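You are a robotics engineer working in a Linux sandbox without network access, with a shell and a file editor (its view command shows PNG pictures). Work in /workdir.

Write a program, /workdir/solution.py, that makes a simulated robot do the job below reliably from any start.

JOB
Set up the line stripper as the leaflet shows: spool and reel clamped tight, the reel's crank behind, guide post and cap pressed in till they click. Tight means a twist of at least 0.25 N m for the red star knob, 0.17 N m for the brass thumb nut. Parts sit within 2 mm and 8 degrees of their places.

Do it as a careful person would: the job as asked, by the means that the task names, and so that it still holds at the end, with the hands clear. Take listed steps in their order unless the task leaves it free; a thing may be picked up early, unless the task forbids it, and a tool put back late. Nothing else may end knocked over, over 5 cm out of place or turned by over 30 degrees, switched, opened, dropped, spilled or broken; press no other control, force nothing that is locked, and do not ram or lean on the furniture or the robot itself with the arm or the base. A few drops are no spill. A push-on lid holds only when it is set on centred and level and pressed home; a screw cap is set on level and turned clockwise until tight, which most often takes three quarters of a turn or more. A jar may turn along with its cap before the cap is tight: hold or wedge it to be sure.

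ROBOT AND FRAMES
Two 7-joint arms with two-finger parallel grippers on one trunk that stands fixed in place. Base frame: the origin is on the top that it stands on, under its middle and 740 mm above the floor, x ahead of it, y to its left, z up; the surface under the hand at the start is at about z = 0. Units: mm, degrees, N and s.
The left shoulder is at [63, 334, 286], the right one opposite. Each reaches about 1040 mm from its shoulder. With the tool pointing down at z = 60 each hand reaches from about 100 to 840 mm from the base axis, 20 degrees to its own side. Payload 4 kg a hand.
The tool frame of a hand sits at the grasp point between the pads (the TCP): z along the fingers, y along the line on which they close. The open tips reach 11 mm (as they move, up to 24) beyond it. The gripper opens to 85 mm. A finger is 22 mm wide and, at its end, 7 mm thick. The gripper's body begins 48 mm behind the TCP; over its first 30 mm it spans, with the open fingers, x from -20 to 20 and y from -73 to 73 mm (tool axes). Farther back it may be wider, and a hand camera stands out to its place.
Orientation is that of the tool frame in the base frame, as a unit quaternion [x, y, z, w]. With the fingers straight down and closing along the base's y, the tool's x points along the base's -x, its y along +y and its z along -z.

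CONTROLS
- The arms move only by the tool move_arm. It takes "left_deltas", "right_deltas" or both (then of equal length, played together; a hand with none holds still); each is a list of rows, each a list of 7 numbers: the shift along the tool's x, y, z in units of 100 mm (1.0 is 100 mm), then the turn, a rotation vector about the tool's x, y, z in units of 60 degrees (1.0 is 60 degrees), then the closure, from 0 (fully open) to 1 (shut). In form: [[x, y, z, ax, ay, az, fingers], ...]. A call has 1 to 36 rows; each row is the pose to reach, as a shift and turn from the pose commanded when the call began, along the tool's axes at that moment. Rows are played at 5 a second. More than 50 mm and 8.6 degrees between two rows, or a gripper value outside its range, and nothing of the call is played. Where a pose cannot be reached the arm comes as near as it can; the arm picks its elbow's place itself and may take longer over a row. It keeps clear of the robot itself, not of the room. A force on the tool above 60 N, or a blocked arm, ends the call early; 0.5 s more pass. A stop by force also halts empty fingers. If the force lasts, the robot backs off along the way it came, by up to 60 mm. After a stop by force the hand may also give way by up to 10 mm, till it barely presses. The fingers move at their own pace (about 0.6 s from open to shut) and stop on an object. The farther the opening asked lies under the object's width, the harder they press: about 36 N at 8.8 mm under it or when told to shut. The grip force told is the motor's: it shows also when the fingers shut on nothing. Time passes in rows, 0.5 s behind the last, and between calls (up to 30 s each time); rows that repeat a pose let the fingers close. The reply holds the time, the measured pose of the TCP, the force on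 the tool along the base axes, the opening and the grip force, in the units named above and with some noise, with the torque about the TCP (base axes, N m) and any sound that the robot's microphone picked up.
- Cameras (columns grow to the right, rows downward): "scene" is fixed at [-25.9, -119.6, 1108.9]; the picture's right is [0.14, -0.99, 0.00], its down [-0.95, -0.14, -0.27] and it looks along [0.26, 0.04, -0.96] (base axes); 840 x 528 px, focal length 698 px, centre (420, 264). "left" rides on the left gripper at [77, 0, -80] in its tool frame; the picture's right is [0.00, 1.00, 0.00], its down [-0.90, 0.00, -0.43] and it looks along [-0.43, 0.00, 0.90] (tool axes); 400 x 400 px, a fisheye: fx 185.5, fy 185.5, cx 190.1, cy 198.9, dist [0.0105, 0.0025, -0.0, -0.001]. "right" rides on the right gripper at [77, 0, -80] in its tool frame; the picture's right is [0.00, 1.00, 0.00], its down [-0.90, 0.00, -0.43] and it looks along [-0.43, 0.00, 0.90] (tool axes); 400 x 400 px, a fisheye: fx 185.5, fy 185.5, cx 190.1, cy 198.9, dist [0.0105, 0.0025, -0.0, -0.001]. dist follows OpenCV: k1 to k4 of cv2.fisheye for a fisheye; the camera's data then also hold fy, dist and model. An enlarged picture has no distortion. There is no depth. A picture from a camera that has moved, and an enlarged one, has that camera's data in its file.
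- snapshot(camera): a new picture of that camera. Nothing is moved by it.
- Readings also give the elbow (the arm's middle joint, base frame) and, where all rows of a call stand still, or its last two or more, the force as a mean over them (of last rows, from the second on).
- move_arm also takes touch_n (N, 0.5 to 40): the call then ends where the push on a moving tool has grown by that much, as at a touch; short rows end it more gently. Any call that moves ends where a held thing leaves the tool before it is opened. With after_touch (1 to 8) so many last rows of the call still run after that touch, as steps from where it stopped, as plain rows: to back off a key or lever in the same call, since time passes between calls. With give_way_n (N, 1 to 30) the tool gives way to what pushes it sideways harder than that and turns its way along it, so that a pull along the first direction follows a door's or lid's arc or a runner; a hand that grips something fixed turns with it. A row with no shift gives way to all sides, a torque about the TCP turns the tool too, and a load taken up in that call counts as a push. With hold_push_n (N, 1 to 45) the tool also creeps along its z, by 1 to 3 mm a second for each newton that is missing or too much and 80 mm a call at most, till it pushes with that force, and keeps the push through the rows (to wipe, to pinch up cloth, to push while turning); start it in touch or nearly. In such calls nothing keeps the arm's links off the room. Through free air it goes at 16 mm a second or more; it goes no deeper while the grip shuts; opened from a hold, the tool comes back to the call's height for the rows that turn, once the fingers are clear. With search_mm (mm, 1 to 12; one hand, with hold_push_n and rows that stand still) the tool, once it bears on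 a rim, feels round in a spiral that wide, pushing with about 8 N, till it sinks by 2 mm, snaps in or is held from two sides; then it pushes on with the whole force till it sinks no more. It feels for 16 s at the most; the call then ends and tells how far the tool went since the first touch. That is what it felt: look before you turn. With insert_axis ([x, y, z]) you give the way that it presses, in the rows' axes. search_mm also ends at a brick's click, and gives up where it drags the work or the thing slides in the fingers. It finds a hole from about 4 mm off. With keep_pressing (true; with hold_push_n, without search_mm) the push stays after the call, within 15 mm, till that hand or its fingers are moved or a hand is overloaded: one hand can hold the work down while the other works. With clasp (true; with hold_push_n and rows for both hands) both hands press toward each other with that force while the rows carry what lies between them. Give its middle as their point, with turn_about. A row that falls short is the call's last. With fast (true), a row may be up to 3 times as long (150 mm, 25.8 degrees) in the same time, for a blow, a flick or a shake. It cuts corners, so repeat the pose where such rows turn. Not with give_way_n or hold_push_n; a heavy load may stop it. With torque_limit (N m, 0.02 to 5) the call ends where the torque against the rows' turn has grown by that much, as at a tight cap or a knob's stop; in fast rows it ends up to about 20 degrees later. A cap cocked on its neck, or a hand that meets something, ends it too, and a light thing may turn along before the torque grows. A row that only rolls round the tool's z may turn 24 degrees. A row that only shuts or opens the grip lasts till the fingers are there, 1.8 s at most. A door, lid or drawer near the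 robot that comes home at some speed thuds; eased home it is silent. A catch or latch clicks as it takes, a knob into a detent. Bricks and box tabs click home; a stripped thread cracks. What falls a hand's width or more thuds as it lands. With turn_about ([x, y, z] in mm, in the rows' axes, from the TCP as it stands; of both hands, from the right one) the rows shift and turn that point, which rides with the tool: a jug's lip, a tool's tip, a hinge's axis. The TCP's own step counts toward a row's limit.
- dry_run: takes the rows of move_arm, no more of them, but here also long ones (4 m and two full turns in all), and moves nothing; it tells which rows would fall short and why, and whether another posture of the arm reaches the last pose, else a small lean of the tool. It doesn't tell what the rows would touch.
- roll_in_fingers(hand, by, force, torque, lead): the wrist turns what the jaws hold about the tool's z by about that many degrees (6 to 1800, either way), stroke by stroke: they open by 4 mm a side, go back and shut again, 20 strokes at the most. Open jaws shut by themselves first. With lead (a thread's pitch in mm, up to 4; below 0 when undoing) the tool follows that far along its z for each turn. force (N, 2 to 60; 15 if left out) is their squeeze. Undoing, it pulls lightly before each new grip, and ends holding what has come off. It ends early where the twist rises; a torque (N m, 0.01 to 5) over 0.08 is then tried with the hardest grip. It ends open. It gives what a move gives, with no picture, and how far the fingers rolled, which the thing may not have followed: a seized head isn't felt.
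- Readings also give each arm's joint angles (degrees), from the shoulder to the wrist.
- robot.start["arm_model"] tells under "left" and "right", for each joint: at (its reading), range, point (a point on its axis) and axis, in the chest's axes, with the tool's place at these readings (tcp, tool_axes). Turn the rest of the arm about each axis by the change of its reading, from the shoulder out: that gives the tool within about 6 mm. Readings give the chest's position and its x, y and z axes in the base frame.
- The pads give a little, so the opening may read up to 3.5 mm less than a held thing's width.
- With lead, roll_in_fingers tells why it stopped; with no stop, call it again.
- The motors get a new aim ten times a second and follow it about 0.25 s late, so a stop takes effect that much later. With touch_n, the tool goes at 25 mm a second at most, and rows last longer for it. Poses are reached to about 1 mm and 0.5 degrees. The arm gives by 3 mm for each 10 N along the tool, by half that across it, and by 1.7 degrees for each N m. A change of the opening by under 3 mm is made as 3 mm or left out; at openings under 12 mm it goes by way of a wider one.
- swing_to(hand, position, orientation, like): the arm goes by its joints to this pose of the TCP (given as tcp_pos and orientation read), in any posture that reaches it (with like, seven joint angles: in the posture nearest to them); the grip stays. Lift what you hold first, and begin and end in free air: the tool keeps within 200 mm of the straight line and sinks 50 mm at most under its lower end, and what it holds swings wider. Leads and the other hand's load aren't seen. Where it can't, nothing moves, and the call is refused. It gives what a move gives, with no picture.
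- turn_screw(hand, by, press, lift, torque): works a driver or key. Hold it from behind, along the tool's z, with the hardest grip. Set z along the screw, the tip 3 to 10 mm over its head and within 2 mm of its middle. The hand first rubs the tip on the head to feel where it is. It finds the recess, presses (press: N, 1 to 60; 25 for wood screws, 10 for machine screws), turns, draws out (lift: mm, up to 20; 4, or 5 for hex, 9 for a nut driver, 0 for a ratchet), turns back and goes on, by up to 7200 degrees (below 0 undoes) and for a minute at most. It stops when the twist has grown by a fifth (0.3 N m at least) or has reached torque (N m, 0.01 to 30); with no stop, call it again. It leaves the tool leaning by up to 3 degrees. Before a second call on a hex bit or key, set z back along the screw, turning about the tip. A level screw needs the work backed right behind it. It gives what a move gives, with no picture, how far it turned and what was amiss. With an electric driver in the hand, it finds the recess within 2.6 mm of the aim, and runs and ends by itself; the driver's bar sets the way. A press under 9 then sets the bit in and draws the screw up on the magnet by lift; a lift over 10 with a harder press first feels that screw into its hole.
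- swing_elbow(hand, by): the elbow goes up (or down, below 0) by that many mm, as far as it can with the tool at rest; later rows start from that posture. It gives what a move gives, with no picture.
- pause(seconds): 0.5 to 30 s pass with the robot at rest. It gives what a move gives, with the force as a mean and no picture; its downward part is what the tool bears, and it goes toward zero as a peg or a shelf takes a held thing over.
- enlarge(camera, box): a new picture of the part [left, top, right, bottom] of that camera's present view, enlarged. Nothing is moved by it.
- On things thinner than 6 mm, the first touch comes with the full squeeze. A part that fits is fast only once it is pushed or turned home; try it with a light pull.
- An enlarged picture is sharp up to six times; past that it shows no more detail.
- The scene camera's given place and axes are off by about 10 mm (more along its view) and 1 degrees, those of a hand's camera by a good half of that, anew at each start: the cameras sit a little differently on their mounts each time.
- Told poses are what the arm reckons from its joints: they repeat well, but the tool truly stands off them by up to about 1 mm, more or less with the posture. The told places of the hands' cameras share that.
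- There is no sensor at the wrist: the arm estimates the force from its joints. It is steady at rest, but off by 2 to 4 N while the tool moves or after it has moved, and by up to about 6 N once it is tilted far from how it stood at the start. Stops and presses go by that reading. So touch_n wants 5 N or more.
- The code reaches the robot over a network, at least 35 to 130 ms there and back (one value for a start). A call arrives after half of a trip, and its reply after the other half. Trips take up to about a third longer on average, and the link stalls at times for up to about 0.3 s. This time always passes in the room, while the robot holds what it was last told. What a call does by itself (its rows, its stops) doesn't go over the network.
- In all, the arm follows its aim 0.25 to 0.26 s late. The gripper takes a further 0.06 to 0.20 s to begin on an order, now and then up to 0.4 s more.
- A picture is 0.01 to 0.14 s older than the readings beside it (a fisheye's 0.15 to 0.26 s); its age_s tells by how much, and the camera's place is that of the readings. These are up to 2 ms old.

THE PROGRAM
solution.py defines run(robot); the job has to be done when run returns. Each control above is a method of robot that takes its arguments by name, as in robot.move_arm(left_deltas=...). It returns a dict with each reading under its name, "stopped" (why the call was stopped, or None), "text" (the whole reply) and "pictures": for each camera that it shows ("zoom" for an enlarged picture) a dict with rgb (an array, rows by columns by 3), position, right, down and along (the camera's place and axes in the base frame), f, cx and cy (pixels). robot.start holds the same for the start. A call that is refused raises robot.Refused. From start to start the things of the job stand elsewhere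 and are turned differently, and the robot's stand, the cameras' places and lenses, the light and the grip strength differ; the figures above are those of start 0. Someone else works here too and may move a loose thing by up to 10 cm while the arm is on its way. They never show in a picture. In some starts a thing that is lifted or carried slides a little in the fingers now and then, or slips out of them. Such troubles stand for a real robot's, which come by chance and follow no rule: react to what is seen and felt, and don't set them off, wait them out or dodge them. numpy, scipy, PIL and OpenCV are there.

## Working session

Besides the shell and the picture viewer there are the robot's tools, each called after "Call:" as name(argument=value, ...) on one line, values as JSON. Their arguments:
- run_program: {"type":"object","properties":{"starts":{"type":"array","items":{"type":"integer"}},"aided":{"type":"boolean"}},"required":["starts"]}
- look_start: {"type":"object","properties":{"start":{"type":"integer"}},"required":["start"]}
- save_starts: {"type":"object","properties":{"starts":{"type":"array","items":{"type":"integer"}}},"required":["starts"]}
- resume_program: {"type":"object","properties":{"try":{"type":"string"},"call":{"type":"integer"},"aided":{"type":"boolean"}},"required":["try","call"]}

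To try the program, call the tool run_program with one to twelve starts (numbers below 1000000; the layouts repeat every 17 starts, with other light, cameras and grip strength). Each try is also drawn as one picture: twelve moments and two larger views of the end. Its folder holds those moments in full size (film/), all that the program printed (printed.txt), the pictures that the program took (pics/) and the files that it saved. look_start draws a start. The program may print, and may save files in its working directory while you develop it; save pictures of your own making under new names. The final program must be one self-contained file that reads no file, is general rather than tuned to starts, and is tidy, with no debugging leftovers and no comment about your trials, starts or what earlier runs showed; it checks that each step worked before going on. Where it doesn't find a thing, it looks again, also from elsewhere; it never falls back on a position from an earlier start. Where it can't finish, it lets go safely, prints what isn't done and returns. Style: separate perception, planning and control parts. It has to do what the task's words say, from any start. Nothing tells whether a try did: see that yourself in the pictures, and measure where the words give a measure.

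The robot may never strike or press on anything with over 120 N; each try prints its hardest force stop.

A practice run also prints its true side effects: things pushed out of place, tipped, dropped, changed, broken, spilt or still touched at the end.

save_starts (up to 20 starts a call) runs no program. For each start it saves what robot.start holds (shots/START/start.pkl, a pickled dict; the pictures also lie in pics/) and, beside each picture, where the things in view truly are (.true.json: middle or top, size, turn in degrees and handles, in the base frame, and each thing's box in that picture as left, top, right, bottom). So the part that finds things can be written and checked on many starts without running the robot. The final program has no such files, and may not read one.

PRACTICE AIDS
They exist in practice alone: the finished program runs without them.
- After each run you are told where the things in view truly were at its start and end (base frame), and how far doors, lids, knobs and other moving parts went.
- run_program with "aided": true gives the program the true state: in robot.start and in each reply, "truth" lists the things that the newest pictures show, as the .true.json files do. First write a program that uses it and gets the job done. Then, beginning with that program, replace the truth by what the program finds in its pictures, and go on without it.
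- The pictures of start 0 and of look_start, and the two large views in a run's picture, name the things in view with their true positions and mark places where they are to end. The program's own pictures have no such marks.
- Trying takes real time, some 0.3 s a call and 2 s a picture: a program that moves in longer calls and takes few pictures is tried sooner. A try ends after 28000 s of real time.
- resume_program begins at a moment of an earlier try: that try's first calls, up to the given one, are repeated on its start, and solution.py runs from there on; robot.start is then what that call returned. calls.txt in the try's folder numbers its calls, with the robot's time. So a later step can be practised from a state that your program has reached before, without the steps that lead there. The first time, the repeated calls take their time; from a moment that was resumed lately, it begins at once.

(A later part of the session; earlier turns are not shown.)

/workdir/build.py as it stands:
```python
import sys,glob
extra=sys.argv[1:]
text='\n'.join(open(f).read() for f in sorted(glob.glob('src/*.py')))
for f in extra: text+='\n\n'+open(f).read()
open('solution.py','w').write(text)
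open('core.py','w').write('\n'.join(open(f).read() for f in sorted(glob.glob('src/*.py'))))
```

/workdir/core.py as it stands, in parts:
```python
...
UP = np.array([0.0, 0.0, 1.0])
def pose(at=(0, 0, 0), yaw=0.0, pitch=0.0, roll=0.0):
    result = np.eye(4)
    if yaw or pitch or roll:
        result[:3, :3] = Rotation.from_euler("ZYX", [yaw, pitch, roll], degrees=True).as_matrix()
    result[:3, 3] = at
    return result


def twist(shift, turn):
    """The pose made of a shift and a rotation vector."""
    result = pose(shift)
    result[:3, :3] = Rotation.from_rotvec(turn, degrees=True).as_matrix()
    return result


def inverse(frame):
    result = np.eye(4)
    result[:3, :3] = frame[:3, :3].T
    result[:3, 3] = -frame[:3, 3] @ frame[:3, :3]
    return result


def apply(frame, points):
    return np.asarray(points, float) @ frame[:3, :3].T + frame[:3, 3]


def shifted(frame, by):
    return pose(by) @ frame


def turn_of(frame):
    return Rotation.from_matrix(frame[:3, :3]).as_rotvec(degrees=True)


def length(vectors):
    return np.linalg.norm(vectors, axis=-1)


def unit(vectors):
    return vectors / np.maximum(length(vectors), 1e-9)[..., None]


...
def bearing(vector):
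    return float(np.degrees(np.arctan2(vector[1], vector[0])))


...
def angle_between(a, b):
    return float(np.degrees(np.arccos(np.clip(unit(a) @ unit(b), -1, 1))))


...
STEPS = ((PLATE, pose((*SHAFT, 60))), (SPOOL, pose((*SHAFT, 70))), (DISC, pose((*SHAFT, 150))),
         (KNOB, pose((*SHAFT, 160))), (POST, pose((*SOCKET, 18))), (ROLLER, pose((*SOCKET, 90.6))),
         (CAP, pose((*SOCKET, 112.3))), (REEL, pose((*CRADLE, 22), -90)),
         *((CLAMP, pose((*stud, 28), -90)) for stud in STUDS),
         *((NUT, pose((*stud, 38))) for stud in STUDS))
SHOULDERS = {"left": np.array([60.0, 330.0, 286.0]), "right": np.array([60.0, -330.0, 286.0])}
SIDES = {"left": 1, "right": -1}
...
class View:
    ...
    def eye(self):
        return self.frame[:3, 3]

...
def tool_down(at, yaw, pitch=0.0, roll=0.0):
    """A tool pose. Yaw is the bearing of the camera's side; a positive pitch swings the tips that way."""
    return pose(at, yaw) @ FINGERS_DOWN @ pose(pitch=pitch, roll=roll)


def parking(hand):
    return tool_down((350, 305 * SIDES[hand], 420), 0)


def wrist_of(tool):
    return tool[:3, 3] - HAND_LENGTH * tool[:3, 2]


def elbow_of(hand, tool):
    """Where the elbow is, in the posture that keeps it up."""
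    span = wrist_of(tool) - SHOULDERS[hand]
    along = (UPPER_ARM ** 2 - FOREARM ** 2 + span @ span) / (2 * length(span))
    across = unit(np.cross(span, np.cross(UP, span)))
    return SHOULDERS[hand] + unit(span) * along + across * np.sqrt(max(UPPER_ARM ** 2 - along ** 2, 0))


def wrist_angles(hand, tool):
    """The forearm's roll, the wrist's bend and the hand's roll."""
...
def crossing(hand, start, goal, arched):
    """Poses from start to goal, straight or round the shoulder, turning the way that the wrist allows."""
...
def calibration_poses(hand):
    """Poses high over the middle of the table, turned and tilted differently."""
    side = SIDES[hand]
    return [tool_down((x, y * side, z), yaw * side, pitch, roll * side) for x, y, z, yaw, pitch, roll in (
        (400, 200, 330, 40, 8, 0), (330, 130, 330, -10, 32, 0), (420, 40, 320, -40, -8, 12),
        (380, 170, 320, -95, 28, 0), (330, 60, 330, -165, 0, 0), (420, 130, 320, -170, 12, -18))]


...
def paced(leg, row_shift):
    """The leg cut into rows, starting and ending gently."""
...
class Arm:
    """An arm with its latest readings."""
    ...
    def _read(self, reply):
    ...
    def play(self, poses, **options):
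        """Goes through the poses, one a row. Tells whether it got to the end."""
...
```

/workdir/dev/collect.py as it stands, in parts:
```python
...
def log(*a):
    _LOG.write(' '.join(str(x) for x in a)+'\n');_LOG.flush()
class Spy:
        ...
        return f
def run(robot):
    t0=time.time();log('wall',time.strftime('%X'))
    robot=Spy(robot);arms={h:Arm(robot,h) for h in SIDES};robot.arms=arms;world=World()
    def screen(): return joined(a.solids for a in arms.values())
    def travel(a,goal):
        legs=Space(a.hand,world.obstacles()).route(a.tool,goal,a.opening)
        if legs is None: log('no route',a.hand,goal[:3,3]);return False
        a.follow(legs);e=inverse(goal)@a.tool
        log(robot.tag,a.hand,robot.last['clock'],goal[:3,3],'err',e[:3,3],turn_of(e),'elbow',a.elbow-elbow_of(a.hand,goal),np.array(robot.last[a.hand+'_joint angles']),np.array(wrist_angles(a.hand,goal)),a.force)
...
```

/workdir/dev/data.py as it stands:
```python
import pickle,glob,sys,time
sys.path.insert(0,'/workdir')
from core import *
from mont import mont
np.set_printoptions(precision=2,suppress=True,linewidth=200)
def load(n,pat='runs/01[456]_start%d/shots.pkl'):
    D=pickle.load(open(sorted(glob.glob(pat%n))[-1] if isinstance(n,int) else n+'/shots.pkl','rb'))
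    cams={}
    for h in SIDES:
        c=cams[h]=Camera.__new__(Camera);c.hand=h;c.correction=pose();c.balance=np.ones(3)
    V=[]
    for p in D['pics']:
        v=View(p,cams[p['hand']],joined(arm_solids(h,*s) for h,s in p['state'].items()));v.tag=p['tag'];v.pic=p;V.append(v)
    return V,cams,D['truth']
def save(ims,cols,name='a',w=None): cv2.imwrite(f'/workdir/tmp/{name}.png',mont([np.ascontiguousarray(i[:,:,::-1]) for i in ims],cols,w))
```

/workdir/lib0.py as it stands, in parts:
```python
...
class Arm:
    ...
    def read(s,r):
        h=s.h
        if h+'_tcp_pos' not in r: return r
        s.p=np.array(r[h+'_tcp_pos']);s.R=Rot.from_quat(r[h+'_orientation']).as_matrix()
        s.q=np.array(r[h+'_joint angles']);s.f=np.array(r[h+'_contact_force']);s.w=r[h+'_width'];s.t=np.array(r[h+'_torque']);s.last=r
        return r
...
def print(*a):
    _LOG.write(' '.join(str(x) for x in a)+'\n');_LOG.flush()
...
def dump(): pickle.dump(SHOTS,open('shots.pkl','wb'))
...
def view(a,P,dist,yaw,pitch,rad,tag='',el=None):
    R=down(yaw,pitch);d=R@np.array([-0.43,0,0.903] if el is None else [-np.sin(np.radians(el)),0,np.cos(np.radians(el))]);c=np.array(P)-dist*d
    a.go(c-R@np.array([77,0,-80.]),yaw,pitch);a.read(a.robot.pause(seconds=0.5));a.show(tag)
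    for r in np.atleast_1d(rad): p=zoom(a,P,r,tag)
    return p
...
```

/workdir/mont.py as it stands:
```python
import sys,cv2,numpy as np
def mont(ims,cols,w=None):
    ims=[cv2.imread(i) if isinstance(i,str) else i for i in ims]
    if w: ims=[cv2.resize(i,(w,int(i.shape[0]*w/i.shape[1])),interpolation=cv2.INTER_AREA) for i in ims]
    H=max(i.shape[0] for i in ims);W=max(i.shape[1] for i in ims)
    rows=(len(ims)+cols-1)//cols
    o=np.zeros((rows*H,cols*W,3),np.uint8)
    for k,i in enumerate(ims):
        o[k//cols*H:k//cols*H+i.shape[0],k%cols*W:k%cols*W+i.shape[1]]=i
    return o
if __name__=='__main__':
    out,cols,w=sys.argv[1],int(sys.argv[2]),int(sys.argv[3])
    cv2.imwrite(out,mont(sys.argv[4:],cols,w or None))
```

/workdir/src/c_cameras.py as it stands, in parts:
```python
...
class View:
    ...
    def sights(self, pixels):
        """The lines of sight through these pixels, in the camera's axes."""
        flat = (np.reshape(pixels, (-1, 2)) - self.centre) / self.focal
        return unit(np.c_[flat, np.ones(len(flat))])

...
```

```bash
cd /workdir; grep -h wall runs/015_*/log.txt | awk '{printf "%s ", $2} END {print ""}'; grep "STOP\|no " runs/015_*/log.txt | cut -c10-100 | head -30; python3 - <<'EOF'
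from dev.data import *
import re
rows=[]
for n in (1,2,5,6,7,8,9,10,11,12,13,15):
    V,c,T=load(n)
    for v in V:
        p=v.pic;h=p['hand'];t=p['state'][h][0];e=elbow_of(h,t);sp=wrist_of(t)-SHOULDERS[h]
        side=unit(np.cross(UP,sp))*SIDES[h]
        w=wrist_angles(h,t)
        rows.append((n,SIDES[h],(p['elbow']-e)@side,w[2]*SIDES[h],w[0]*SIDES[h],bearing(sp)*SIDES[h],length(sp),p['elbow'][1]*SIDES[h],e[1]*SIDES[h]))
    for l in open(glob.glob(f'runs/015_start{n}/log.txt')[0]):
        m=re.findall(r'\[([^\]]*)\]',l)
        if len(m)==7:
            a=[np.array(x.split(),float) for x in m]
            if length(a[1])>3 or length(a[2])>1 or length(a[6])>6: print(n,l[:30],a[0],a[1],a[2],a[6])
R=np.array(rows)
for lo in range(-180,180,30):
    s=(R[:,3]>=lo)&(R[:,3]<lo+30)
    if s.any(): print(lo,s.sum(),np.percentile(R[s,2],[0,50,100]).round(),'max elbow y out',R[s,7].max())
EOF
```

```text
00:36:48 00:40:00 00:36:50 00:39:57 00:36:38 00:39:54 00:36:37 00:39:30 00:36:50 00:40:10 00:37:03 00:40:17 00:36:38 00:39:32 00:37:04 00:40:13 00:37:02 00:40:10 00:37:03 00:40:07 00:36:49 00:39:45 00:36:38 00:40:01 
start12/log.txt:STOP move_arm stopped in row 5 (right hand): the arm was blocked; the comma
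start12/log.txt:no view stripper [ 272. -405.   25.]
start12/log.txt:no view stripper [ 272. -405.   25.]
start12/log.txt:no route right [ 179.3 -400.2  152.2]
start12/log.txt:no route right [ 179.3 -400.2  152.2]
start15/log.txt:no route left [118.5  84.  131.9]
start2/log.txt:no route left [227.6 -92.3 226. ]
start2/log.txt:STOP move_arm stopped in row 6 (right hand): the arm was blocked (upper arm 
start6/log.txt:STOP move_arm stopped in row 9 (right hand): the arm was blocked (upper arm 
start6/log.txt:STOP move_arm stopped in row 4 (right hand): the arm was blocked (upper arm 
start6/log.txt:STOP move_arm stopped in row 9 (right hand): the arm was blocked (upper arm 
start6/log.txt:STOP move_arm stopped in row 6 (right hand): the arm was blocked (upper arm 
start7/log.txt:no route left [ 53.3 118.  130.3]
start8/log.txt:no route left [ 394.5 -105.   195.4]
2 black clamp disc left 105.5 [3 [302.7 528.8 127.6] [-30.    0.3   2.1] [ 0.1  5.3 -0.2] [ 0.1 -0.8  0.7]
2 black foot clamp right 133.0 [ [ 481.3 -407.6  136. ] [16.3  1.   2.8] [-0.1 -3.5  2.5] [ 1.8 -0.1 -0.1]
6 cal right 48.6 [ 380. -170.  3 [ 380. -170.  320.] [32.3 11.1 16.4] [ -1.5 -11.1  12.8] [ 0.1 -0.2 -1.1]
6 black foot clamp right 141.9 [ [ 409.1 -312.   129. ] [-34.8   1.    0. ] [0.5 6.1 0.3] [ 0.8  1.3 -1.4]
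6 small braid reel right 151.7 [ [ 386.8 -205.4  235.8] [-10.6  19.5  -1.1] [-0.3 -0.3 29.7] [ 1.2 -1.  -1.2]
6 brass thumb nut right 160.3 [  [ 423.2 -104.   112.3] [17.8 -1.5  5.2] [-0.  -3.6 -3.5] [ 0.   0.6 -1.5]
8 red star knob left 110.0 [378. [378.8 584.2 127.1] [77.6 -0.7 22.3] [ -0.3 -13.4  -0.1] [ 0.4  0.  -1.2]
8 stripper right 152.3 [254.3  1 [254.3  12.7 195.4] [-78.4  -0.2   0.6] [0.  8.8 0.1] [ 0.2 -0.3 -0.4]
8 stripper right 159.9 [263.7 12 [263.7 120.  292.1] [-22.9 -74.6  30.8] [-5.3 18.3 50.2] [ 0.3 -0.3  0.3]
12 survey right 70.0 [ 231.7 -750 [ 231.7 -750.   309.7] [  5.5 -21.7  -4.1] [-1.9 -0.3 -1.4] [ 6.7 42.5 10.5]
12 survey right 71.8 [ 387.5 -750 [ 387.5 -750.   348.4] [-82.4 -27.4   8.6] [ 4.1 -2.2  2.5] [1.5 8.2 2.4]
12 survey right 74.5 [ 387.5 -450 [ 387.5 -450.   348.4] [ 0.1  1.  -3.5] [ 1.4 -0.5  0.1] [0.5 0.2 0.2]
-180 8 [ 5. 29. 42.] max elbow y out 331.0
-150 21 [-59.  30.  78.] max elbow y out 440.0
-120 20 [-300.    6.   85.] max elbow y out 481.1
-90 123 [-214.    8.  113.] max elbow y out 462.2
-60 80 [-267.   29.  132.] max elbow y out 538.1
-30 237 [-268.   14.  152.] max elbow y out 590.0
0 107 [-141.   25.  197.] max elbow y out 557.2
30 93 [-144.   16.  220.] max elbow y out 546.9
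60 41 [-111.   63.  271.] max elbow y out 544.1
90 101 [-140.  109.  288.] max elbow y out 647.1
120 111 [-197.  134.  283.] max elbow y out 630.1
150 10 [ 34. 121. 301.] max elbow y out 732.0
```

```bash
cd /workdir && f(){ sed -e 's/err \[[^]]*\] \[[^]]*\]//' -e 's/\[[^]]*\]$//' -e 's/\.[0-9]\?//g' -e 's/  */ /g' | cut -c1-260; }; grep -h STOP runs/015_start2/log.txt; sed -n 20,32p runs/015_start8/log.txt | f; echo; tail -12 runs/015_start8/log.txt | f; echo; sed -n 9,14p runs/015_start6/log.txt | f; echo; grep -B6 -A2 STOP runs/015_start2/log.txt | f
```

```text
STOP move_arm stopped in row 6 (right hand): the arm was blocked (upper arm on something outside); the commanded pose is now the measured one
survey left 69 [350 305 420] elbow [ -0 -30 -1] [-65 -4 -62 87 -4 94 2] [-0 94 -4] 
survey right 71 [ 234 -450 309] elbow [ 1 1 -0] [-39 -12 -3 116 -0 75 36] [ -0 75 -34] 
survey right 73 [ 390 -450 348] elbow [ -3 -13 -1] [-30 6 -11 92 1 81 18] [ -0 81 -20 ] 
survey right 75 [ 390 -150 348] elbow [ 22 -36 -3 ] [ 0 11 -34 88 6 82 -35] [-0 81 28] 
survey right 77 [ 234 -150 309] elbow [-26 28 -1] [ 2 -8 -36 111 -4 74 -37] [-0 74 45] 
survey right 80 [ 350 -305 420] elbow [-2 -0 -0] [ -9 -2 -12 88 -0 94 -3] [-0 94 4] 
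stripper left 83 [ 225 -105 253] elbow [-164 -112 -81] [ -71 -42 -101 85 -42 85 -30] [ -0 69 -69] 
no route left 
black clamp disc left 85 [179 56 131] elbow [-179 -121 -76] [-61 -37 -98 126 -45 57 -10] [ 0 37 -66] 
black clamp disc left 90 [163 36 131] elbow [-125 -60 -28] [ -67 -26 -119 124 -31 46 48] [-0 37 9] 
steel guide post left 92 [440 40 214] elbow [ -71 -126 -40] [-112 -37 -123 87 -31 73 72] [-0 64 42] 
steel guide post left 94 [415 178 207] elbow [ -6 -99 -13] [-134 -19 -127 114 -41 59 109] [-26 47 89] 
stripper left 96 [286 169 288] elbow [ 0 -1 0] [ -82 1 -115 110 1 70 46] [-0 69 44] 

brass thumb nut right 141 [ 237 -338 116] elbow [-35 -70 -8] [-64 18 -41 141 -7 35 129] [ 24 39 -151] 
brass thumb nut right 144 [ 221 -249 156] elbow [ 36 -27 -2] [ 17 10 -38 136 25 53 25] [-19 50 -33] 
blue roller cap right 146 [ 434 -252 138] elbow [ 18 -79 -9] [-12 26 -31 112 18 46 69] [ -0 44 -88] 
blue roller cap right 148 [ 415 -145 108] elbow [ 43 -50 -6] [ 26 35 -21 104 34 59 32] [-21 53 -44] 
stripper right 150 [ 283 -154 253] elbow [ 7 -8 -1 ] [ 5 2 -33 115 1 63 61] [ -0 62 -61] 
stripper right 152 [254 12 195] elbow [ 36 -125 35] [ 34 19 -31 104 17 69 26] [-10 76 -27] 
silver drive plate right 154 [338 -50 143] elbow [ 55 -50 -9] [ 23 26 -29 109 17 48 38 ] [ -0 46 -54] 
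silver drive plate right 155 [ 360 -172 136 ] elbow [ 28 -115 -21] [-26 27 -47 123 -0 33 83] [ 32 40 -116] 
stripper right 158 [316 -3 257] elbow [ 59 -59 -10] [ -0 17 -50 106 -3 50 55] [ 21 53 -73 ] 
stripper right 159 [263 120 292] elbow [ 87 -126 11] [ 17 18 -50 100 17 55 58] [-20 69 -95] 
stripper right 164 [ 350 -305 420] elbow [ 1 2 -0] [-17 -2 -21 87 -0 94 -3] [-0 94 4] 
wall 00:39:45 175004767894745 79

cal right 40 [ 400 -200 330] elbow [ 5 -11 -0] [ 16 5 -11 97 8 74 -69] [-7 74 69] 
cal right 43 [ 330 -130 330] elbow [-41 27 -2] [ 25 -13 -23 121 19 47 -50] [-29 51 62] 
cal right 45 [420 -40 320] elbow [ 44 -35 -7] [ 32 30 -25 68 21 94 -14] [-11 92 5] 
STOP move_arm stopped in row 9 (right hand): the arm was blocked (upper arm on something outside); the commanded pose is now the measured one
cal right 48 [ 380 -170 320] elbow [ 35 -53 -8] [-29 13 -57 98 -4 68 57 ] [ 29 72 -102] 
cal right 52 [330 -60 330] elbow [103 -73 -24] [ -4 22 -70 89 21 82 97] [ 0 78 -120 ] 

red star knob left 112 [350 305 420] elbow [ 59 -197 -50] [-103 -27 -64 87 -25 104 35] [-0 94 -4] 
black foot clamp right 120 [ 371 -413 164] elbow [ -3 -11 -0] [-18 13 -4 121 1 45 12] [ -0 45 -14] 
black foot clamp right 122 [ 491 -413 129 ] elbow [ -3 -12 1 ] [-10 42 -2 82 4 75 6] [-3 75 -7] 
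small braid reel right 124 [ 515 -356 261] elbow [ -1 -14 -0] [-6 22 -4 86 1 70 1] [-0 70 -3] 
small braid reel right 128 [ 550 -256 210] elbow [ 24 -58 -7] [ 6 34 -22 84 33 73 61] [-21 68 -70] 
black foot clamp right 130 [ 425 -297 143] elbow [ 9 -72 -7] [-18 24 -31 114 17 45 76] [ 0 43 -94] 
STOP move_arm stopped in row 6 (right hand): the arm was blocked (upper arm on something outside); the commanded pose is now the measured one
black foot clamp right 133 [ 481 -407 136 ] elbow [ -43 -106 -17] [-42 41 -42 94 14 63 115] [ 13 68 -146] 
brass thumb nut right 134 [ 349 -295 140] elbow [ 12 -79 -8] [-28 18 -43 127 19 40 91] [ 0 38 -113] 
```

View /workdir/runs/015_start6/film.png

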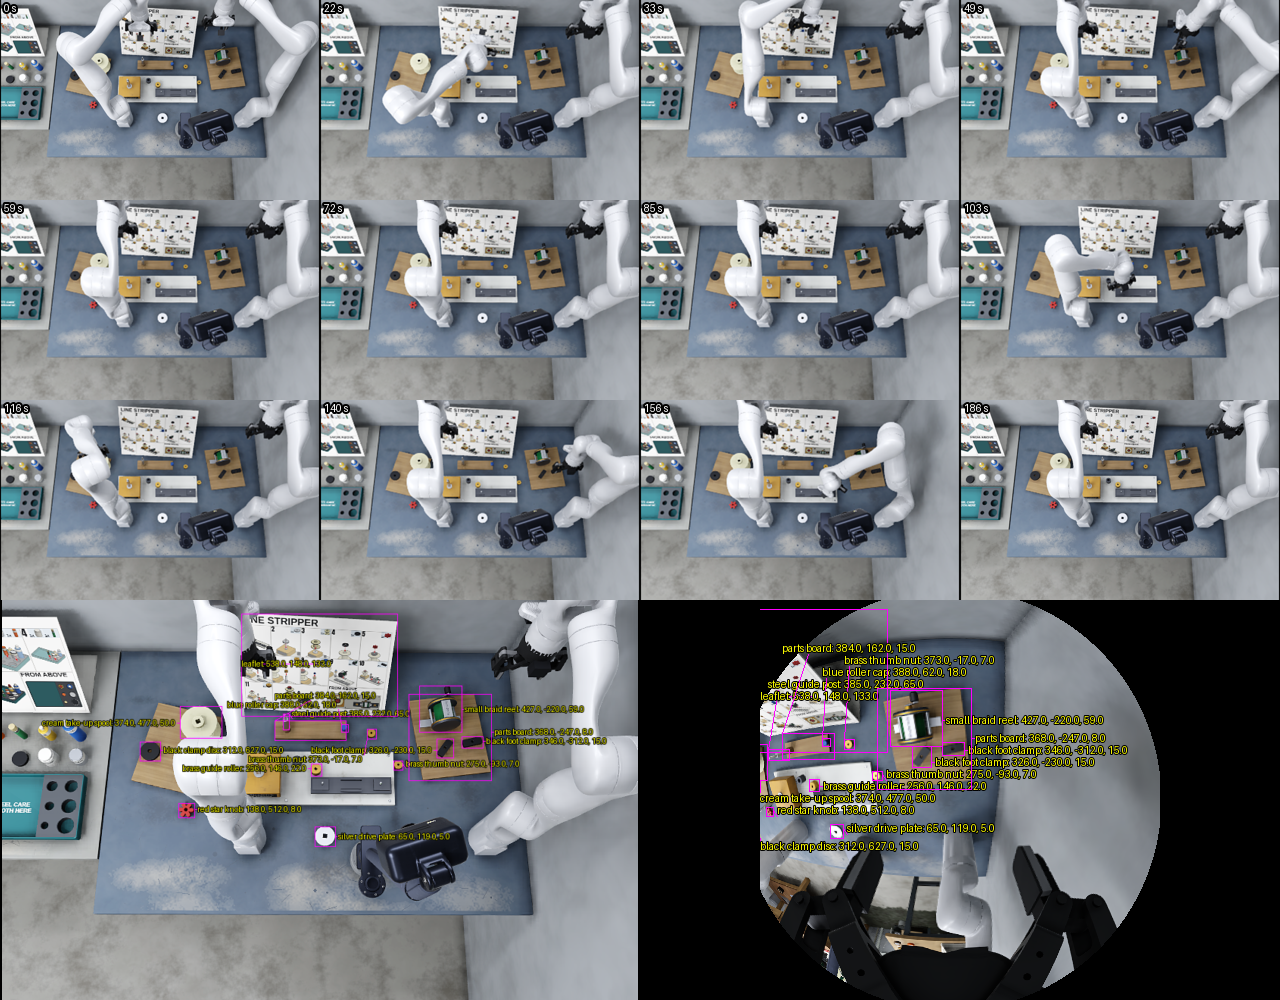

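```bash
cd /workdir && cat > dev/ik.py <<'EOF'
from dev.data import *
import re
M=pickle.load(open('shots/0/start.pkl','rb'))['arm_model']
def fk(h,q):
    m=M[h];T=pose((0,0,285.7));P=[];A=[]
    for p,a,d in zip(np.array(m['point']),unit(np.array(m['axis'])),q-np.array(m['at'])):
        P.append(apply(T,p));A.append(T[:3,:3]@a);T=T@twist(p,a*d)@pose(-p)
    t=pose(m['tcp']);t[:3,:3]=Rotation.from_matrix(np.array(m['tool_axes']).T).as_matrix()
    return T@t,np.array(P),np.array(A)
def ik(h,q,g,W,k=0,it=4,q0=None):
    for i in range(it):
        T,P,A=fk(h,q);J=np.r_[np.cross(A,T[:3,3]-P).T*np.pi/180,A.T]
        e=np.r_[g[:3,3]-T[:3,3],turn_of(g@inverse(T))]
        Ji=W[:,None]*np.linalg.pinv(J*W)
        q=q+Ji@e
        if i==0: q=q+(np.eye(7)-Ji@J)@(k*(q0-q))
    return q
def joints(n,h):
    out=[]
    for l in open(glob.glob(f'runs/01[45]_start{n}/log.txt')[0]):
        m=re.findall(r'\[([^\]]*)\]',l)
        if len(m)==7 and f' {h} ' in l: out.append(np.array(m[4].split(),float))
    return out
if __name__=='__main__':
    h='left';Q=joints(4,h);G=calibration_poses(h)+[parking(h)]
    for i in range(6):
        q=Q[i]
        for g in paced(crossing(h,G[i],G[i+1],False),45): q=ik(h,q,g,np.ones(7),0,q0=q)
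        print(Q[i+1],(q-Q[i+1]).round(1),fk(h,Q[i+1])[0][:3,3]-G[i+1][:3,3])
    print(fk(h,np.zeros(7)),fk('right',np.zeros(7)))
EOF
python3 -m dev.ik
```

```text
[ 26.1 -13.9 -23.3 121.4  19.7  47.9 -50.3] [ 0.1  0.1  0.1  0.1  0.1 -0.2 -0. ] [-0.6   0.17  0.57]
[ 32.   29.9 -25.   68.7  21.5  94.7 -14.9] [ 0.3 -0.1  0.4  0.   0.1 -0.   0.4] [-0.43 -0.33 -0.26]
[-56.3  18.3 -75.1 103.5 -10.4  65.9  82. ] [ 26.  -10.6  38.3   1.  -14.5   4.6  15.5] [ 1.19 -0.29  1.17]
[ -5.2  24.2 -73.2  89.6  23.1  83.6  95.8] [ 0.   0.1 -0.2 -0.1  0.3  0.1 -0.3] [-0.64  0.33 -0.19]
[  4.1  42.4 -62.8  66.6  32.2 111.7 112. ] [-0.   0.2 -0.5 -0.1  0.4  0.2 -0.2] [-0.19  0.37 -0.38]
[-25.8  -2.7 -28.2  88.1  -1.4  94.2  -2.4] [-1.6  0.1 -1.5 -0.1  0.1  0.1 -0. ] [ 0.03 -0.48 -0.29]
(array([[  -1.  ,   -0.  ,    0.  ,   60.04],
       [   0.  ,   -1.  ,    0.  ,  328.56],
       [   0.  ,    0.  ,    1.  , 1330.33],
       [   0.  ,    0.  ,    0.  ,    1.  ]]), array([[  60.  ,  330.  ,  157.4 ],
       [  59.98,  335.33,  285.7 ],
       [  59.92,  341.76,  496.1 ],
       [  60.01,  335.37,  706.56],
       [  60.06,  329.02,  914.97],
       [  60.06,  328.83, 1020.83],
       [  60.01,  328.64, 1188.23]]), array([[ 0.,  0., -1.],
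       [ 0.,  1.,  0.],
       [-0.,  0.,  1.],
       [ 0.,  1., -0.],
       [-0.,  0.,  1.],
       [ 0.,  1., -0.],
       [ 0.,  0.,  1.]])) (array([[  -1.  ,   -0.  ,    0.  ,   59.84],
       [   0.  ,   -1.  ,    0.  , -328.55],
       [   0.  ,    0.  ,    1.  , 1330.38],
       [   0.  ,    0.  ,    0.  ,    1.  ]]), array([[  60.  , -330.  ,  157.4 ],
       [  59.97, -335.39,  285.7 ],
       [  59.98, -341.75,  496.09],
       [  59.96, -335.4 ,  706.48],
       [  59.87, -329.01,  914.92],
       [  59.89, -328.75, 1020.88],
       [  59.88, -328.61, 1188.38]]), array([[ 0.,  0.,  1.],
       [-0.,  1.,  0.],
       [ 0.,  0., -1.],
       [ 0.,  1., -0.],
       [ 0., -0., -1.],
       [ 0.,  1., -0.],
       [-0., -0., -1.]]))
```

```bash
cd /workdir && cat > tmp/t1.py <<'EOF'
from dev.ik import *
R=[]
for n in (1,5,7,9,10,11,13,15):
    V,c,T=load(n);last={}
    for v in V:
        p=v.pic;h=p['hand'];t=p['state'][h][0];q1=np.array(p['joints'])
        if h in last and last[h][2]==(p['tag'] in('cal','survey','fingers') and p['tag']) and length(last[h][1]-q1)>2:
            q=last[h][1];mx=np.zeros(7);lim=np.zeros(7)
            for g in paced(crossing(h,last[h][0],t,False),45):
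                qn=ik(h,q,g,np.ones(7),0,q0=q,it=3);mx=np.maximum(mx,abs(qn-q));q=qn;lim=np.maximum(lim,abs(q))
            R.append((abs(q-q1).max(),*mx,*lim))
        last[h]=(t,q1,p['tag'] in('cal','survey','fingers') and p['tag'])
R=np.unique(np.array(R).round(),axis=0)
m=R[:,1:8].max(1)
for a in range(4,20): 
    s=m==a
    if s.any(): print(a,s.sum(),(R[s,0]>8).sum())
np.set_printoptions(precision=0)
print(R[R[:,0]>12][-25:])
EOF
python3 -m tmp.t1
```

```text
4 25 0
5 13 1
6 46 2
7 65 1
8 21 0
9 42 0
10 27 0
11 27 0
12 18 1
13 7 1
14 13 2
15 27 16
16 1 0
17 6 1
18 1 0
19 3 2
[[ 24.   6.   5.   9.   6.   7.   3.  17.  34.   9.  42. 130.  21.  68. 125.]
 [ 25.  13.   4.   4.   2.  11.   6.  31.  88.  15.  23. 143.  30.  45. 156.]
 [ 27.   7.   4.   2.   5.   6.   5.  15.  33.  27.  26. 105.  27.  91.  99.]
 [ 27.   9.   3.   0.   3.   6.   2.  20.  48.  16.  33. 138.  16.  41. 148.]
 [ 27.  11.   4.   6.   2.   9.   5.  30. 109.  11.  19. 142.  22.  45. 146.]
 [ 28.   7.   4.   2.   5.   6.   5.  15.  33.  27.  27. 105.  27.  91.  99.]
 [ 28.   7.   4.   2.   5.   6.   5.  15.  34.  27.  26. 105.  27.  91. 100.]
 [ 28.   7.   4.   2.   5.   7.   5.  15.  33.  27.  27. 105.  27.  91. 100.]
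 [ 30.   7.   4.   2.   5.   6.   5.  15.  32.  27.  30. 104.  26.  91.  99.]
 [ 31.   7.   4.   2.   5.   7.   5.  15.  31.  27.  32. 105.  26.  91.  99.]
 [ 32.   1.   1.   2.   1.   1.   0.   6.  52.  15.  30. 138.  11.  42. 148.]
 [ 33.   6.   3.   3.   1.   5.   2.  19.  64.  17.  23. 143.  25.  43. 138.]
 [ 34.   8.   4.   3.   5.   7.   5.  15.  34.  28.  41. 105.  25.  92.  97.]
 [ 35.   8.   4.   3.   5.   7.   5.  15.  30.  28.  36. 105.  26.  92.  98.]
 [ 35.   8.   4.   3.   5.   7.   5.  15.  33.  28.  41. 105.  24.  92.  97.]
 [ 35.  12.   5.   3.   9.   6.   6.  20.  98.  34.  19. 142.  30.  60. 122.]
 [ 36.   8.   4.   3.   5.   7.   5.  15.  31.  28.  38. 105.  25.  92.  98.]
 [ 36.   8.   4.   3.   5.   7.   5.  15.  32.  28.  40. 105.  25.  92.  97.]
 [ 37.   8.   4.   3.   5.   7.   5.  15.  31.  28.  38. 105.  25.  92.  97.]
 [ 38.   8.   4.   3.   5.   7.   5.  15.  30.  28.  38. 104.  24.  92.  97.]
 [ 39.   8.   4.   3.   5.   7.   5.  15.  29.  28.  37. 104.  25.  92.  98.]
 [ 39.   8.   4.   3.   5.   7.   5.  15.  33.  28.  41. 105.  25.  92.  97.]
 [ 41.   8.   4.   3.   5.   7.   5.  15.  30.  28.  35. 104.  25.  91.  98.]
 [ 48.  11.   6.   9.   6.  10.   6.  21.  72.  14.  40. 138.  30.  60. 125.]
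 [ 51.   3.   2.   3.   1.   2.   2.   5.  23.  38.  96. 140.  46.  59.  91.]]
```

```bash
cd /workdir && python3 - <<'EOF'
s=open('dev/collect.py').read()
open('dev/spy.py','w').write(s[:s.index('def run(')])
EOF
cat > dev/x.py <<'EOF'
def run(robot):
    robot=Spy(robot);arms={h:Arm(robot,h) for h in SIDES};robot.arms=arms
    def J(h,g):
        s=SIDES[h];sp=wrist_of(g)-SHOULDERS[h];e=elbow_of(h,g)-SHOULDERS[h];w=wrist_angles(h,g)
        return [-s*bearing(sp),bearing([e[2],e@unit(sp*(1,1,0))]),0,angle_between(e,sp-e),s*w[0],w[1],s*w[2]]
    def sw(a,g):
        t=robot.last['clock'];q0=np.array(robot.last[a.hand+'_joint angles']);t0=time.time()
        try: a._read(robot.swing_to(hand=a.hand,position=g[:3,3].tolist(),orientation=Rotation.from_matrix(g[:3,:3]).as_quat().tolist(),like=J(a.hand,g)))
        except robot.Refused as e: log('refused',e);return
        q=np.array(robot.last[a.hand+'_joint angles']);e=inverse(g)@a.tool
        log(a.hand,'%.1f %.1f'%(robot.last['clock']-t,time.time()-t0),q-q0,q-J(a.hand,g),e[:3,3],turn_of(e))
    for a in arms.values(): sw(a,parking(a.hand))
    a=arms['right']
    for g in calibration_poses('right'): sw(a,g)
    sw(a,shifted(a.tool,(10,0,0)))
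    for g in (tool_down((400,-450,200),0),tool_down((400,-250,200),0),tool_down((260,-105,200),45)): sw(a,g)
    for d in (90,-180,180,-180,180,-230,280,-280):
        n=int(np.ceil(abs(d)/23.5));t=robot.last['clock']
        a.play([a.tool@pose(yaw=d*k/n) for k in range(1,n+1)])
        log('roll',d,'%.1f'%(robot.last['clock']-t),robot.last['right_joint angles'],a.elbow,a.tool[:3,3])
    sw(a,tool_down((260,-105,200),45-150));sw(a,tool_down((260,-105,200),45+150));sw(a,tool_down((300,-520,200),-30));sw(a,tool_down((300,250,230),60))
EOF
python3 build.py dev/spy.py dev/x.py
```

```text
(no output)
```

Call:
run_program(starts=[4], aided=true)

```text
start 4: the program ran to its end; ended at 113 s after 26 calls; force stops 0; side effects: none; picture: runs/016_start4/film.png
truly, at the start (base frame, mm): silver drive plate middle [179.0, -99.0, 11.0], turned 127.0 degrees; cream take-up spool middle [295.0, 153.0, 50.0], turned -22.0 degrees; black clamp disc middle [118.0, 126.0, 15.0], turned -137.0 degrees; brass guide roller middle [180.0, -299.0, 15.0], turned 91.0 degrees; small braid reel middle [527.0, -537.0, 59.0], turned 34.0 degrees; black foot clamp middle [382.0, -511.0, 15.0], turned -88.0 degrees; black foot clamp middle [369.0, -594.0, 15.0], turned -10.0 degrees; red star knob middle [571.0, 92.0, 8.0], turned -62.0 degrees; steel guide post middle [444.0, -34.0, 65.0], turned -90.0 degrees; blue roller cap middle [439.0, -174.0, 18.0], turned -70.0 degrees; brass thumb nut middle [191.0, -683.0, 7.0], turned -13.0 degrees; brass thumb nut middle [306.0, -699.0, 7.0], turned 72.0 degrees; leaflet middle [591.0, -195.0, 133.0], turned -90.0 degrees; parts board middle [426.0, -557.0, 8.0], turned -88.0 degrees; parts board middle [443.0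, -104.0, 15.0], turned -90.0 degrees
truly, at the end (base frame, mm): silver drive plate middle [179.0, -99.0, 11.0], turned 127.0 degrees; cream take-up spool middle [295.0, 153.0, 50.0], turned -22.0 degrees; black clamp disc middle [118.0, 126.0, 15.0], turned -137.0 degrees; brass guide roller middle [180.0, -299.0, 15.0], turned 91.0 degrees; small braid reel middle [527.0, -537.0, 59.0], turned 34.0 degrees; black foot clamp middle [382.0, -511.0, 15.0], turned -88.0 degrees; black foot clamp middle [369.0, -594.0, 15.0], turned -10.0 degrees; red star knob middle [571.0, 92.0, 8.0], turned -62.0 degrees; steel guide post middle [444.0, -34.0, 65.0], turned -90.0 degrees; blue roller cap middle [439.0, -174.0, 18.0], turned -70.0 degrees; brass thumb nut middle [191.0, -683.0, 7.0], turned -13.0 degrees; brass thumb nut middle [306.0, -699.0, 7.0], turned 72.0 degrees; parts board middle [426.0, -557.0, 8.0], turned -88.0 degrees; rinse bottle middle [413.0, 490.0, 52.0], turned -90.0 degrees; washer tin middle [341.0, 480.0, 21.0], turned -90.0 degrees; leaflet middle [591.0, -195.0, 133.0], turned -90.0 degrees
```

```bash
cd /workdir && cat runs/016_start4/log.txt | sed 's/  */ /g'
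```

```text
left 8.2 5.2 [ -31.1 -36.9 0.9 47.1 4.9 -10.4 -145.7] [ 9. -0.4 8.7 0.3 0.4 -0. -0.4] [-0.6 0. 0.1] [-0.1 0. 0. ]
right 7.9 5.2 [ 1.7 -13.5 -36.6 8.6 6.2 3. 142.3] [-0.1 0. 0. 0. -0. 0.1 0.2] [-0.2 -0.5 0.5] [ 0. -0.1 -0.1]
right 3.9 2.7 [ 19.8 8.2 -2.3 8.5 7.6 -20. -63.9] [-2.6 -0.1 -2.3 -0.1 -0.1 -0.1 0.5] [0.4 0.1 0.4] [ 0.1 -0.2 -0.1]
right 2.2 1.6 [ 34.7 -18.2 3.8 25. 22.7 -22.3 5.8] [ 1.6 -0.2 1.5 0.1 0.4 0.1 -0.3] [-0.2 -0.2 -0.4] [ 0.1 0.1 -0. ]
right 3.9 3.2 [-13.8 40.8 -2.4 -53. -18.8 40.3 56.5] [-0.7 0.1 -0.9 -0.1 0.4 0.2 -0.4] [-0.1 0.1 0. ] [-0.1 -0.1 0.1]
right 6.2 5.0 [-42.3 -22.6 1.8 36.3 -41. -19.5 108.7] [ 0.6 -0.2 0.9 0.1 -0.1 0. 0.2] [-0.2 0.1 -0.1] [-0.1 0. 0. ]
right 2.6 2.2 [ 39. 4.9 -4.1 -14.6 30.1 6.1 17.2] [-2.8 0. -3.2 -0.1 0.6 0.1 -0.4] [ 0.3 0. -0.5] [ 0. 0. -0.1]
right 2.0 1.6 [ -9.9 19.8 2.4 -23.2 5. 24.3 19.5] [-0.7 0. -0.8 -0.2 0.2 0.2 -0.1] [ 0.1 -0.1 -0.3] [ 0. 0.1 -0. ]
right 0.8 0.7 [-0.5 1.2 0.1 -2.1 0.3 0.8 0.7] [-0.6 -0.1 -0.7 -0.1 0.3 0.1 -0.1] [-0.3 -0.1 -0.4] [-0. -0.1 0. ]
right 6.8 5.3 [ -51.1 -16.5 1.3 45.4 -6.1 -49.6 -119.8] [ 0.1 0. 0.6 -0.2 -0.2 0.3 0.6] [-0.2 0.1 0.2] [ 0.1 -0.2 -0.1]
right 2.4 1.9 [ 31.5 -1.3 -1.6 1.9 0.4 -0.6 -33.2] [-1. 0. -1. -0.1 0.2 0.2 0. ] [-0.3 -0.4 0.2] [ 0. -0.1 -0.1]
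right 2.2 1.6 [32.5 -5.8 -2.7 7.5 0.4 -1.7 9.5] [-3.7 0.1 -3.7 -0.3 0.6 0.3 -0.3] [ 0.3 0.1 -0.4] [ 0. -0.1 -0. ]
roll 90 1.9 [101.1, 10.4, 61.5, 122.3, -11.6, 53.1, -78.2] [ 53.1 -248. 699.1] [ 259.6 -104.8 199.9]
roll -180 3.5 [-5.7, 17.5, -65.8, 119.4, 19.8, 54.8, 64.4] [ 179.1 -351. 689.2] [ 260.5 -105.2 200.4]
roll 180 3.2 [101.2, 10.4, 61.6, 122.4, -11.7, 53.1, -78.0] [ 53. -248.8 698.9] [ 259.3 -105.1 199.9]
roll -180 3.2 [-5.4, 17.6, -65.4, 119.3, 19.7, 54.8, 64.7] [ 180.9 -350.9 689. ] [ 260.2 -105.3 199.5]
roll 180 3.2 [101.1, 10.4, 61.5, 122.4, -11.7, 53.1, -77.9] [ 53.1 -248.9 698.9] [ 259.6 -104.8 200. ]
roll -230 3.9 [-11.5, 42.5, -95.5, 119.0, 44.8, 72.5, 82.4] [ 331.9 -397.9 600.1] [ 260.7 -105.3 200.4]
roll 280 4.4 [116.0, 29.5, 94.9, 122.6, -33.0, 63.9, -99.8] [ -22.2 -133.1 649. ] [ 260.1 -104.9 199.8]
roll -280 4.6 [-11.7, 42.5, -95.5, 119.1, 44.8, 72.2, 82.7] [ 331.2 -398.9 601.2] [ 260.6 -105. 200.3]
right 12.6 7.0 [ 56.2 -35.1 91.4 1.5 -44.1 -20.2 -236.6] [-3.9 0. -4.1 -0.2 0.7 0.2 -0.5] [-0.2 -0.1 -0.3] [ 0.1 -0.1 -0. ]
right 15.8 9.0 [ 1. -0.1 1.1 0.2 -0.2 -0.2 300. ] [-2.9 -0.1 -3. 0. 0.5 -0. -0.5] [-0.1 0.2 0.3] [-0.1 -0.1 0.2]
right 7.6 4.6 [ -80.4 0.6 7.4 -0.8 -1.4 0.4 -136.2] [ 3.5 -0.1 4.4 0. -0.9 0.2 1.5] [0.1 0.6 0. ] [ 0.1 -0. 0. ]
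refused it found no way there; nothing moved
```

```bash
cd /workdir
cat >> src/c_cameras.py <<'EOF'


def matched_sights(views):
    """Rows of: two views' numbers, and their two lines of sight to the same spot."""
    matches = []
    for (i, first), (j, second) in itertools.combinations(enumerate(views), 2):
        (sights, looks), (other_sights, other_looks) = first.features, second.features
        if 30 < length(first.eye - second.eye) < 450 and min(len(sights), len(other_sights)) > 1:
            matches += [(i, j, *sights[best.queryIdx], *other_sights[best.trainIdx])
                        for best, rival in cv2.BFMatcher().knnMatch(looks, other_looks, k=2)
                        if best.distance < 0.7 * rival.distance]
    return np.array(matches)


def calibrate(views):
    """Corrects the cameras' mounts so that lines of sight to the same spot meet."""
    cameras = list(dict.fromkeys(view.camera for view in views))
    owners = [cameras.index(view.camera) for view in views]
    told = np.array([view.told for view in views])

    def misses(values, matches):
        frames = told @ np.array([twist(six[:3], six[3:]) for six in values.reshape(-1, 6)])[owners]
        first, second = frames[matches[:, 0].astype(int)], frames[matches[:, 1].astype(int)]
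        a = np.einsum("nij,nj->ni", first[:, :3, :3], matches[:, 2:5])
        b = np.einsum("nij,nj->ni", second[:, :3, :3], matches[:, 5:8])
        normal, base = np.cross(a, b), second[:, :3, 3] - first[:, :3, 3]
        sine = length(normal) + 1e-9
        ranges = np.array([(np.cross(base, sight) * normal).sum(axis=1) for sight in (b, a)]) / sine ** 2
        in_pixels = (base * normal).sum(axis=1) / sine / length(ranges.T) * views[0].focal
        return in_pixels, (sine > 0.12) & (ranges > 170).all(axis=0) & (ranges < 900).all(axis=0)

    def errors(values, matches, scale):
        miss = misses(values, matches)[0]
        return np.r_[np.sign(miss) * scale * np.sqrt(np.log1p((miss / scale) ** 2)), 0.02 * values]

    values, matches = np.zeros(6 * len(cameras)), matched_sights(views)
    miss, plausible = misses(values, matches)
    matches = matches[plausible & (np.abs(miss) < 20)]
    for scale in (4, 1.5, 0.5, 0.3):
        values = least_squares(errors, values, args=(matches, scale), x_scale="jac", max_nfev=15).x
    for camera, six in zip(cameras, values.reshape(-1, 6)):
        camera.correction = twist(six[:3], six[3:])
EOF
sed -i "s/01\[456\]/01[45]/" dev/data.py
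cat > tmp/t1.py <<'EOF'
from dev.data import *
from multiprocessing import Pool
cv2.setNumThreads(1)
def six(c): return np.r_[c.correction[:3,3],turn_of(c.correction)]
def job(n):
    V,c,T=load(n);out=[];t=time.time()
    for h in SIDES:
        calibrate([v for v in V if v.tag=='cal' and v.camera is c[h]])
    A=np.r_[six(c['left']),six(c['right'])];t1=time.time()
    calibrate([v for v in V if v.tag in('cal','survey')])
    B=np.r_[six(c['left']),six(c['right'])]
    print(n,B.round(1),(A-B),'%.1f %.1f'%(t1-t,time.time()-t1),flush=True)
    return n,B
if __name__=='__main__':
    pickle.dump(dict(Pool(2).map(job,[0,1,2,3,4,5,6,7,8,9,10,11,12,13,15])),open('tmp/cal.pkl','wb'))
EOF
OMP_NUM_THREADS=1 python3 -m tmp.t1 | sed 's/  */ /g'
```

```text
multiprocessing.pool.RemoteTraceback: 
"""
Traceback (most recent call last):
  File "/workdir/tmp/t1.py", line 8, in job
    calibrate([v for v in V if v.tag=='cal' and v.camera is c[h]])
    ^^^^^^^^^
NameError: name 'calibrate' is not defined
"""

The above exception was the direct cause of the following exception:

Traceback (most recent call last):
  File "/workdir/tmp/t1.py", line 15, in <module>
    pickle.dump(dict(Pool(2).map(job,[0,1,2,3,4,5,6,7,8,9,10,11,12,13,15])),open('tmp/cal.pkl','wb'))
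                     ~~~~~~~~~~~^^^^^^^^^^^^^^^^^^^^^^^^^^^^^^^^^^^^^^^^^^
NameError: name 'calibrate' is not defined
```

```bash
cd /workdir && sed -i 's#PYTHONPATH=/workdir#PYTHONPATH=/workdir:$PYTHONPATH#' py; ./py tmp/t1.py
```

```text
0 [ 2.9 2.8 -7.8 0.3 0.1 -0. -1.9 -0. -2.4 0.8 0.1 0.2] [ 0.22 -0.02 -1.44 -0. -0.08 0.25 0.78 -0.02 0.66 0. -0.11 0.21] 2.5 3.3
2 [-0.5 1.7 11.3 -0.2 -0.1 -0.3 -1.6 -0.6 -5.5 0. -0.5 0.1] [ 0.26 -0.69 -0.78 -0.07 -0.06 0.09 0.4 0.24 0.03 0.04 -0.05 -0.08] 3.0 5.0
1 [ 2.5 -2.4 -17.9 0.1 0. -0.1 -4.4 -2.4 -1.7 -0.5 0.5 -0.1] [ 0.09 0.61 0.44 0.07 -0.01 0.12 -0.8 0.34 0.02 0.04 0.1 -0.04] 2.2 3.6
3 [ 5.8 0. -2.3 0.5 0.7 0.5 -2.3 1.8 -4.2 -0.1 -0.4 0. ] [-0.55 0.18 0.01 0.02 0.06 -0.16 0.05 0.1 0.08 0.02 -0.01 0.03] 2.3 3.6
4 [ 2.5 -2.9 3.2 -0.3 0.4 0.6 -2.2 -0.8 -4.5 0. 0.4 -0.2] [ 0.13 -1.39 -0.99 -0.18 -0.01 -0.04 0.41 -0.21 -0.88 -0.03 -0.05 -0.04] 2.7 4.4
6 [ 4.2 -2. 5.8 -0.2 0.1 0.3 1. -5.9 4.9 0.2 -0.4 -0.1] [-0.09 0.03 1.33 0.01 0.03 -0.03 -0.22 -0.14 -0.9 -0.03 0.03 -0.06] 2.0 5.8
5 [-4.3 -0.8 4.1 -0.1 -0.2 0.2 -1.8 -3.6 -2.6 -0.3 -0.2 0.1] [-0.37 0.22 2.33 0.07 0.05 -0.14 0.46 0.31 1.28 0.05 -0.06 0.19] 2.8 4.8
7 [-0.8 3.4 -4.4 0.5 0.3 0.2 -4.5 -3.7 11. 0. -0. -0.1] [ 0.48 0.02 -2.15 -0.03 -0.1 0.3 0.37 0.38 1.39 0.05 -0.08 0.09] 2.6 4.5
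8 [ 2.3 -3.9 -4.8 0.1 0. 0.3 -4.2 -2.2 -0.6 0.4 -0.1 -0.3] [-0.06 0.27 0.58 0.04 0.01 0.08 0.34 0.09 -0.87 -0.01 -0.04 -0.03] 3.1 6.7
10 [ 1.9 -1.6 -3.4 0.1 0.5 -0.3 8.7 -2. -0.9 0.1 -0.2 -0.2] [ 0.59 -0.52 -0.94 -0.06 -0.08 0.04 0.83 1.66 -0.23 0.16 -0.11 -0.09] 3.4 6.3
9 [ 4.9 0.5 6.2 0.1 0.5 -0.3 -1.9 -1.8 -11.8 0.6 0. 0.1] [ 0.24 0.4 0.09 0.07 -0.04 0.04 -0.08 0.32 -0.26 0.04 0.01 -0.05] 2.0 3.2
11 [-6.5 -3. 0.9 -0.3 0.2 -0.4 0.9 2.7 -6.9 -0. 0.3 -0.4] [ 0.04 0.75 1.74 0.11 0.04 -0.16 -0.54 -0. -0.8 0. 0.05 0.28] 2.5 6.7
12 [ 4.2 -2.3 -8.6 -0.7 0. -0. -5.8 -0.2 0.9 0.3 0.2 -0.1] [-0.06 -0.08 -0.14 -0.01 -0. -0.03 0.04 0.28 0.31 0.07 0.01 -0.06] 2.5 4.2
15 [ 6.6 6.1 8.6 0.6 -0.2 -0.1 -0.5 -0.6 -3.9 0.5 -0.2 -0.1] [ 0.54 0.65 -0.95 0.07 -0.08 0.12 0.22 0.23 0.51 0.03 -0.03 -0.03] 2.9 4.9
13 [-4.5 4.9 -6.6 -0.4 -0.1 -0.5 4.3 0.8 -4.7 0.1 -0. 0.3] [ 0.04 -0.11 0.1 -0. -0. 0.1 -0.03 -0.16 1.09 -0.02 0. 0.22] 2.9 4.9
```

```bash
cd /workdir && cat >> dev/data.py <<'EOF'
ALL=[0,1,2,3,4,5,6,7,8,9,10,11,12,13,15]
KINDS={k.name:k for k,_ in STEPS}
def loadc(n):
    V,c,T=load(n);B=pickle.load(open('/workdir/tmp/cal.pkl','rb'))[n]
    c['left'].correction=twist(B[:3],B[3:6]);c['right'].correction=twist(B[6:9],B[9:])
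    return V,c,T
def pmap(f,xs):
    from multiprocessing import Pool
    cv2.setNumThreads(1)
    with Pool(2) as p: return p.map(f,xs,1)
EOF
cat > tmp/t2.py <<'EOF'
from dev.data import *
V,c,T=loadc(3)
W=[v for v in V if v.tag not in('cal','survey')]
save([v.rgb for v in W],8,w=230)
EOF
./py tmp/t2.py
```

```text
(no output)
```

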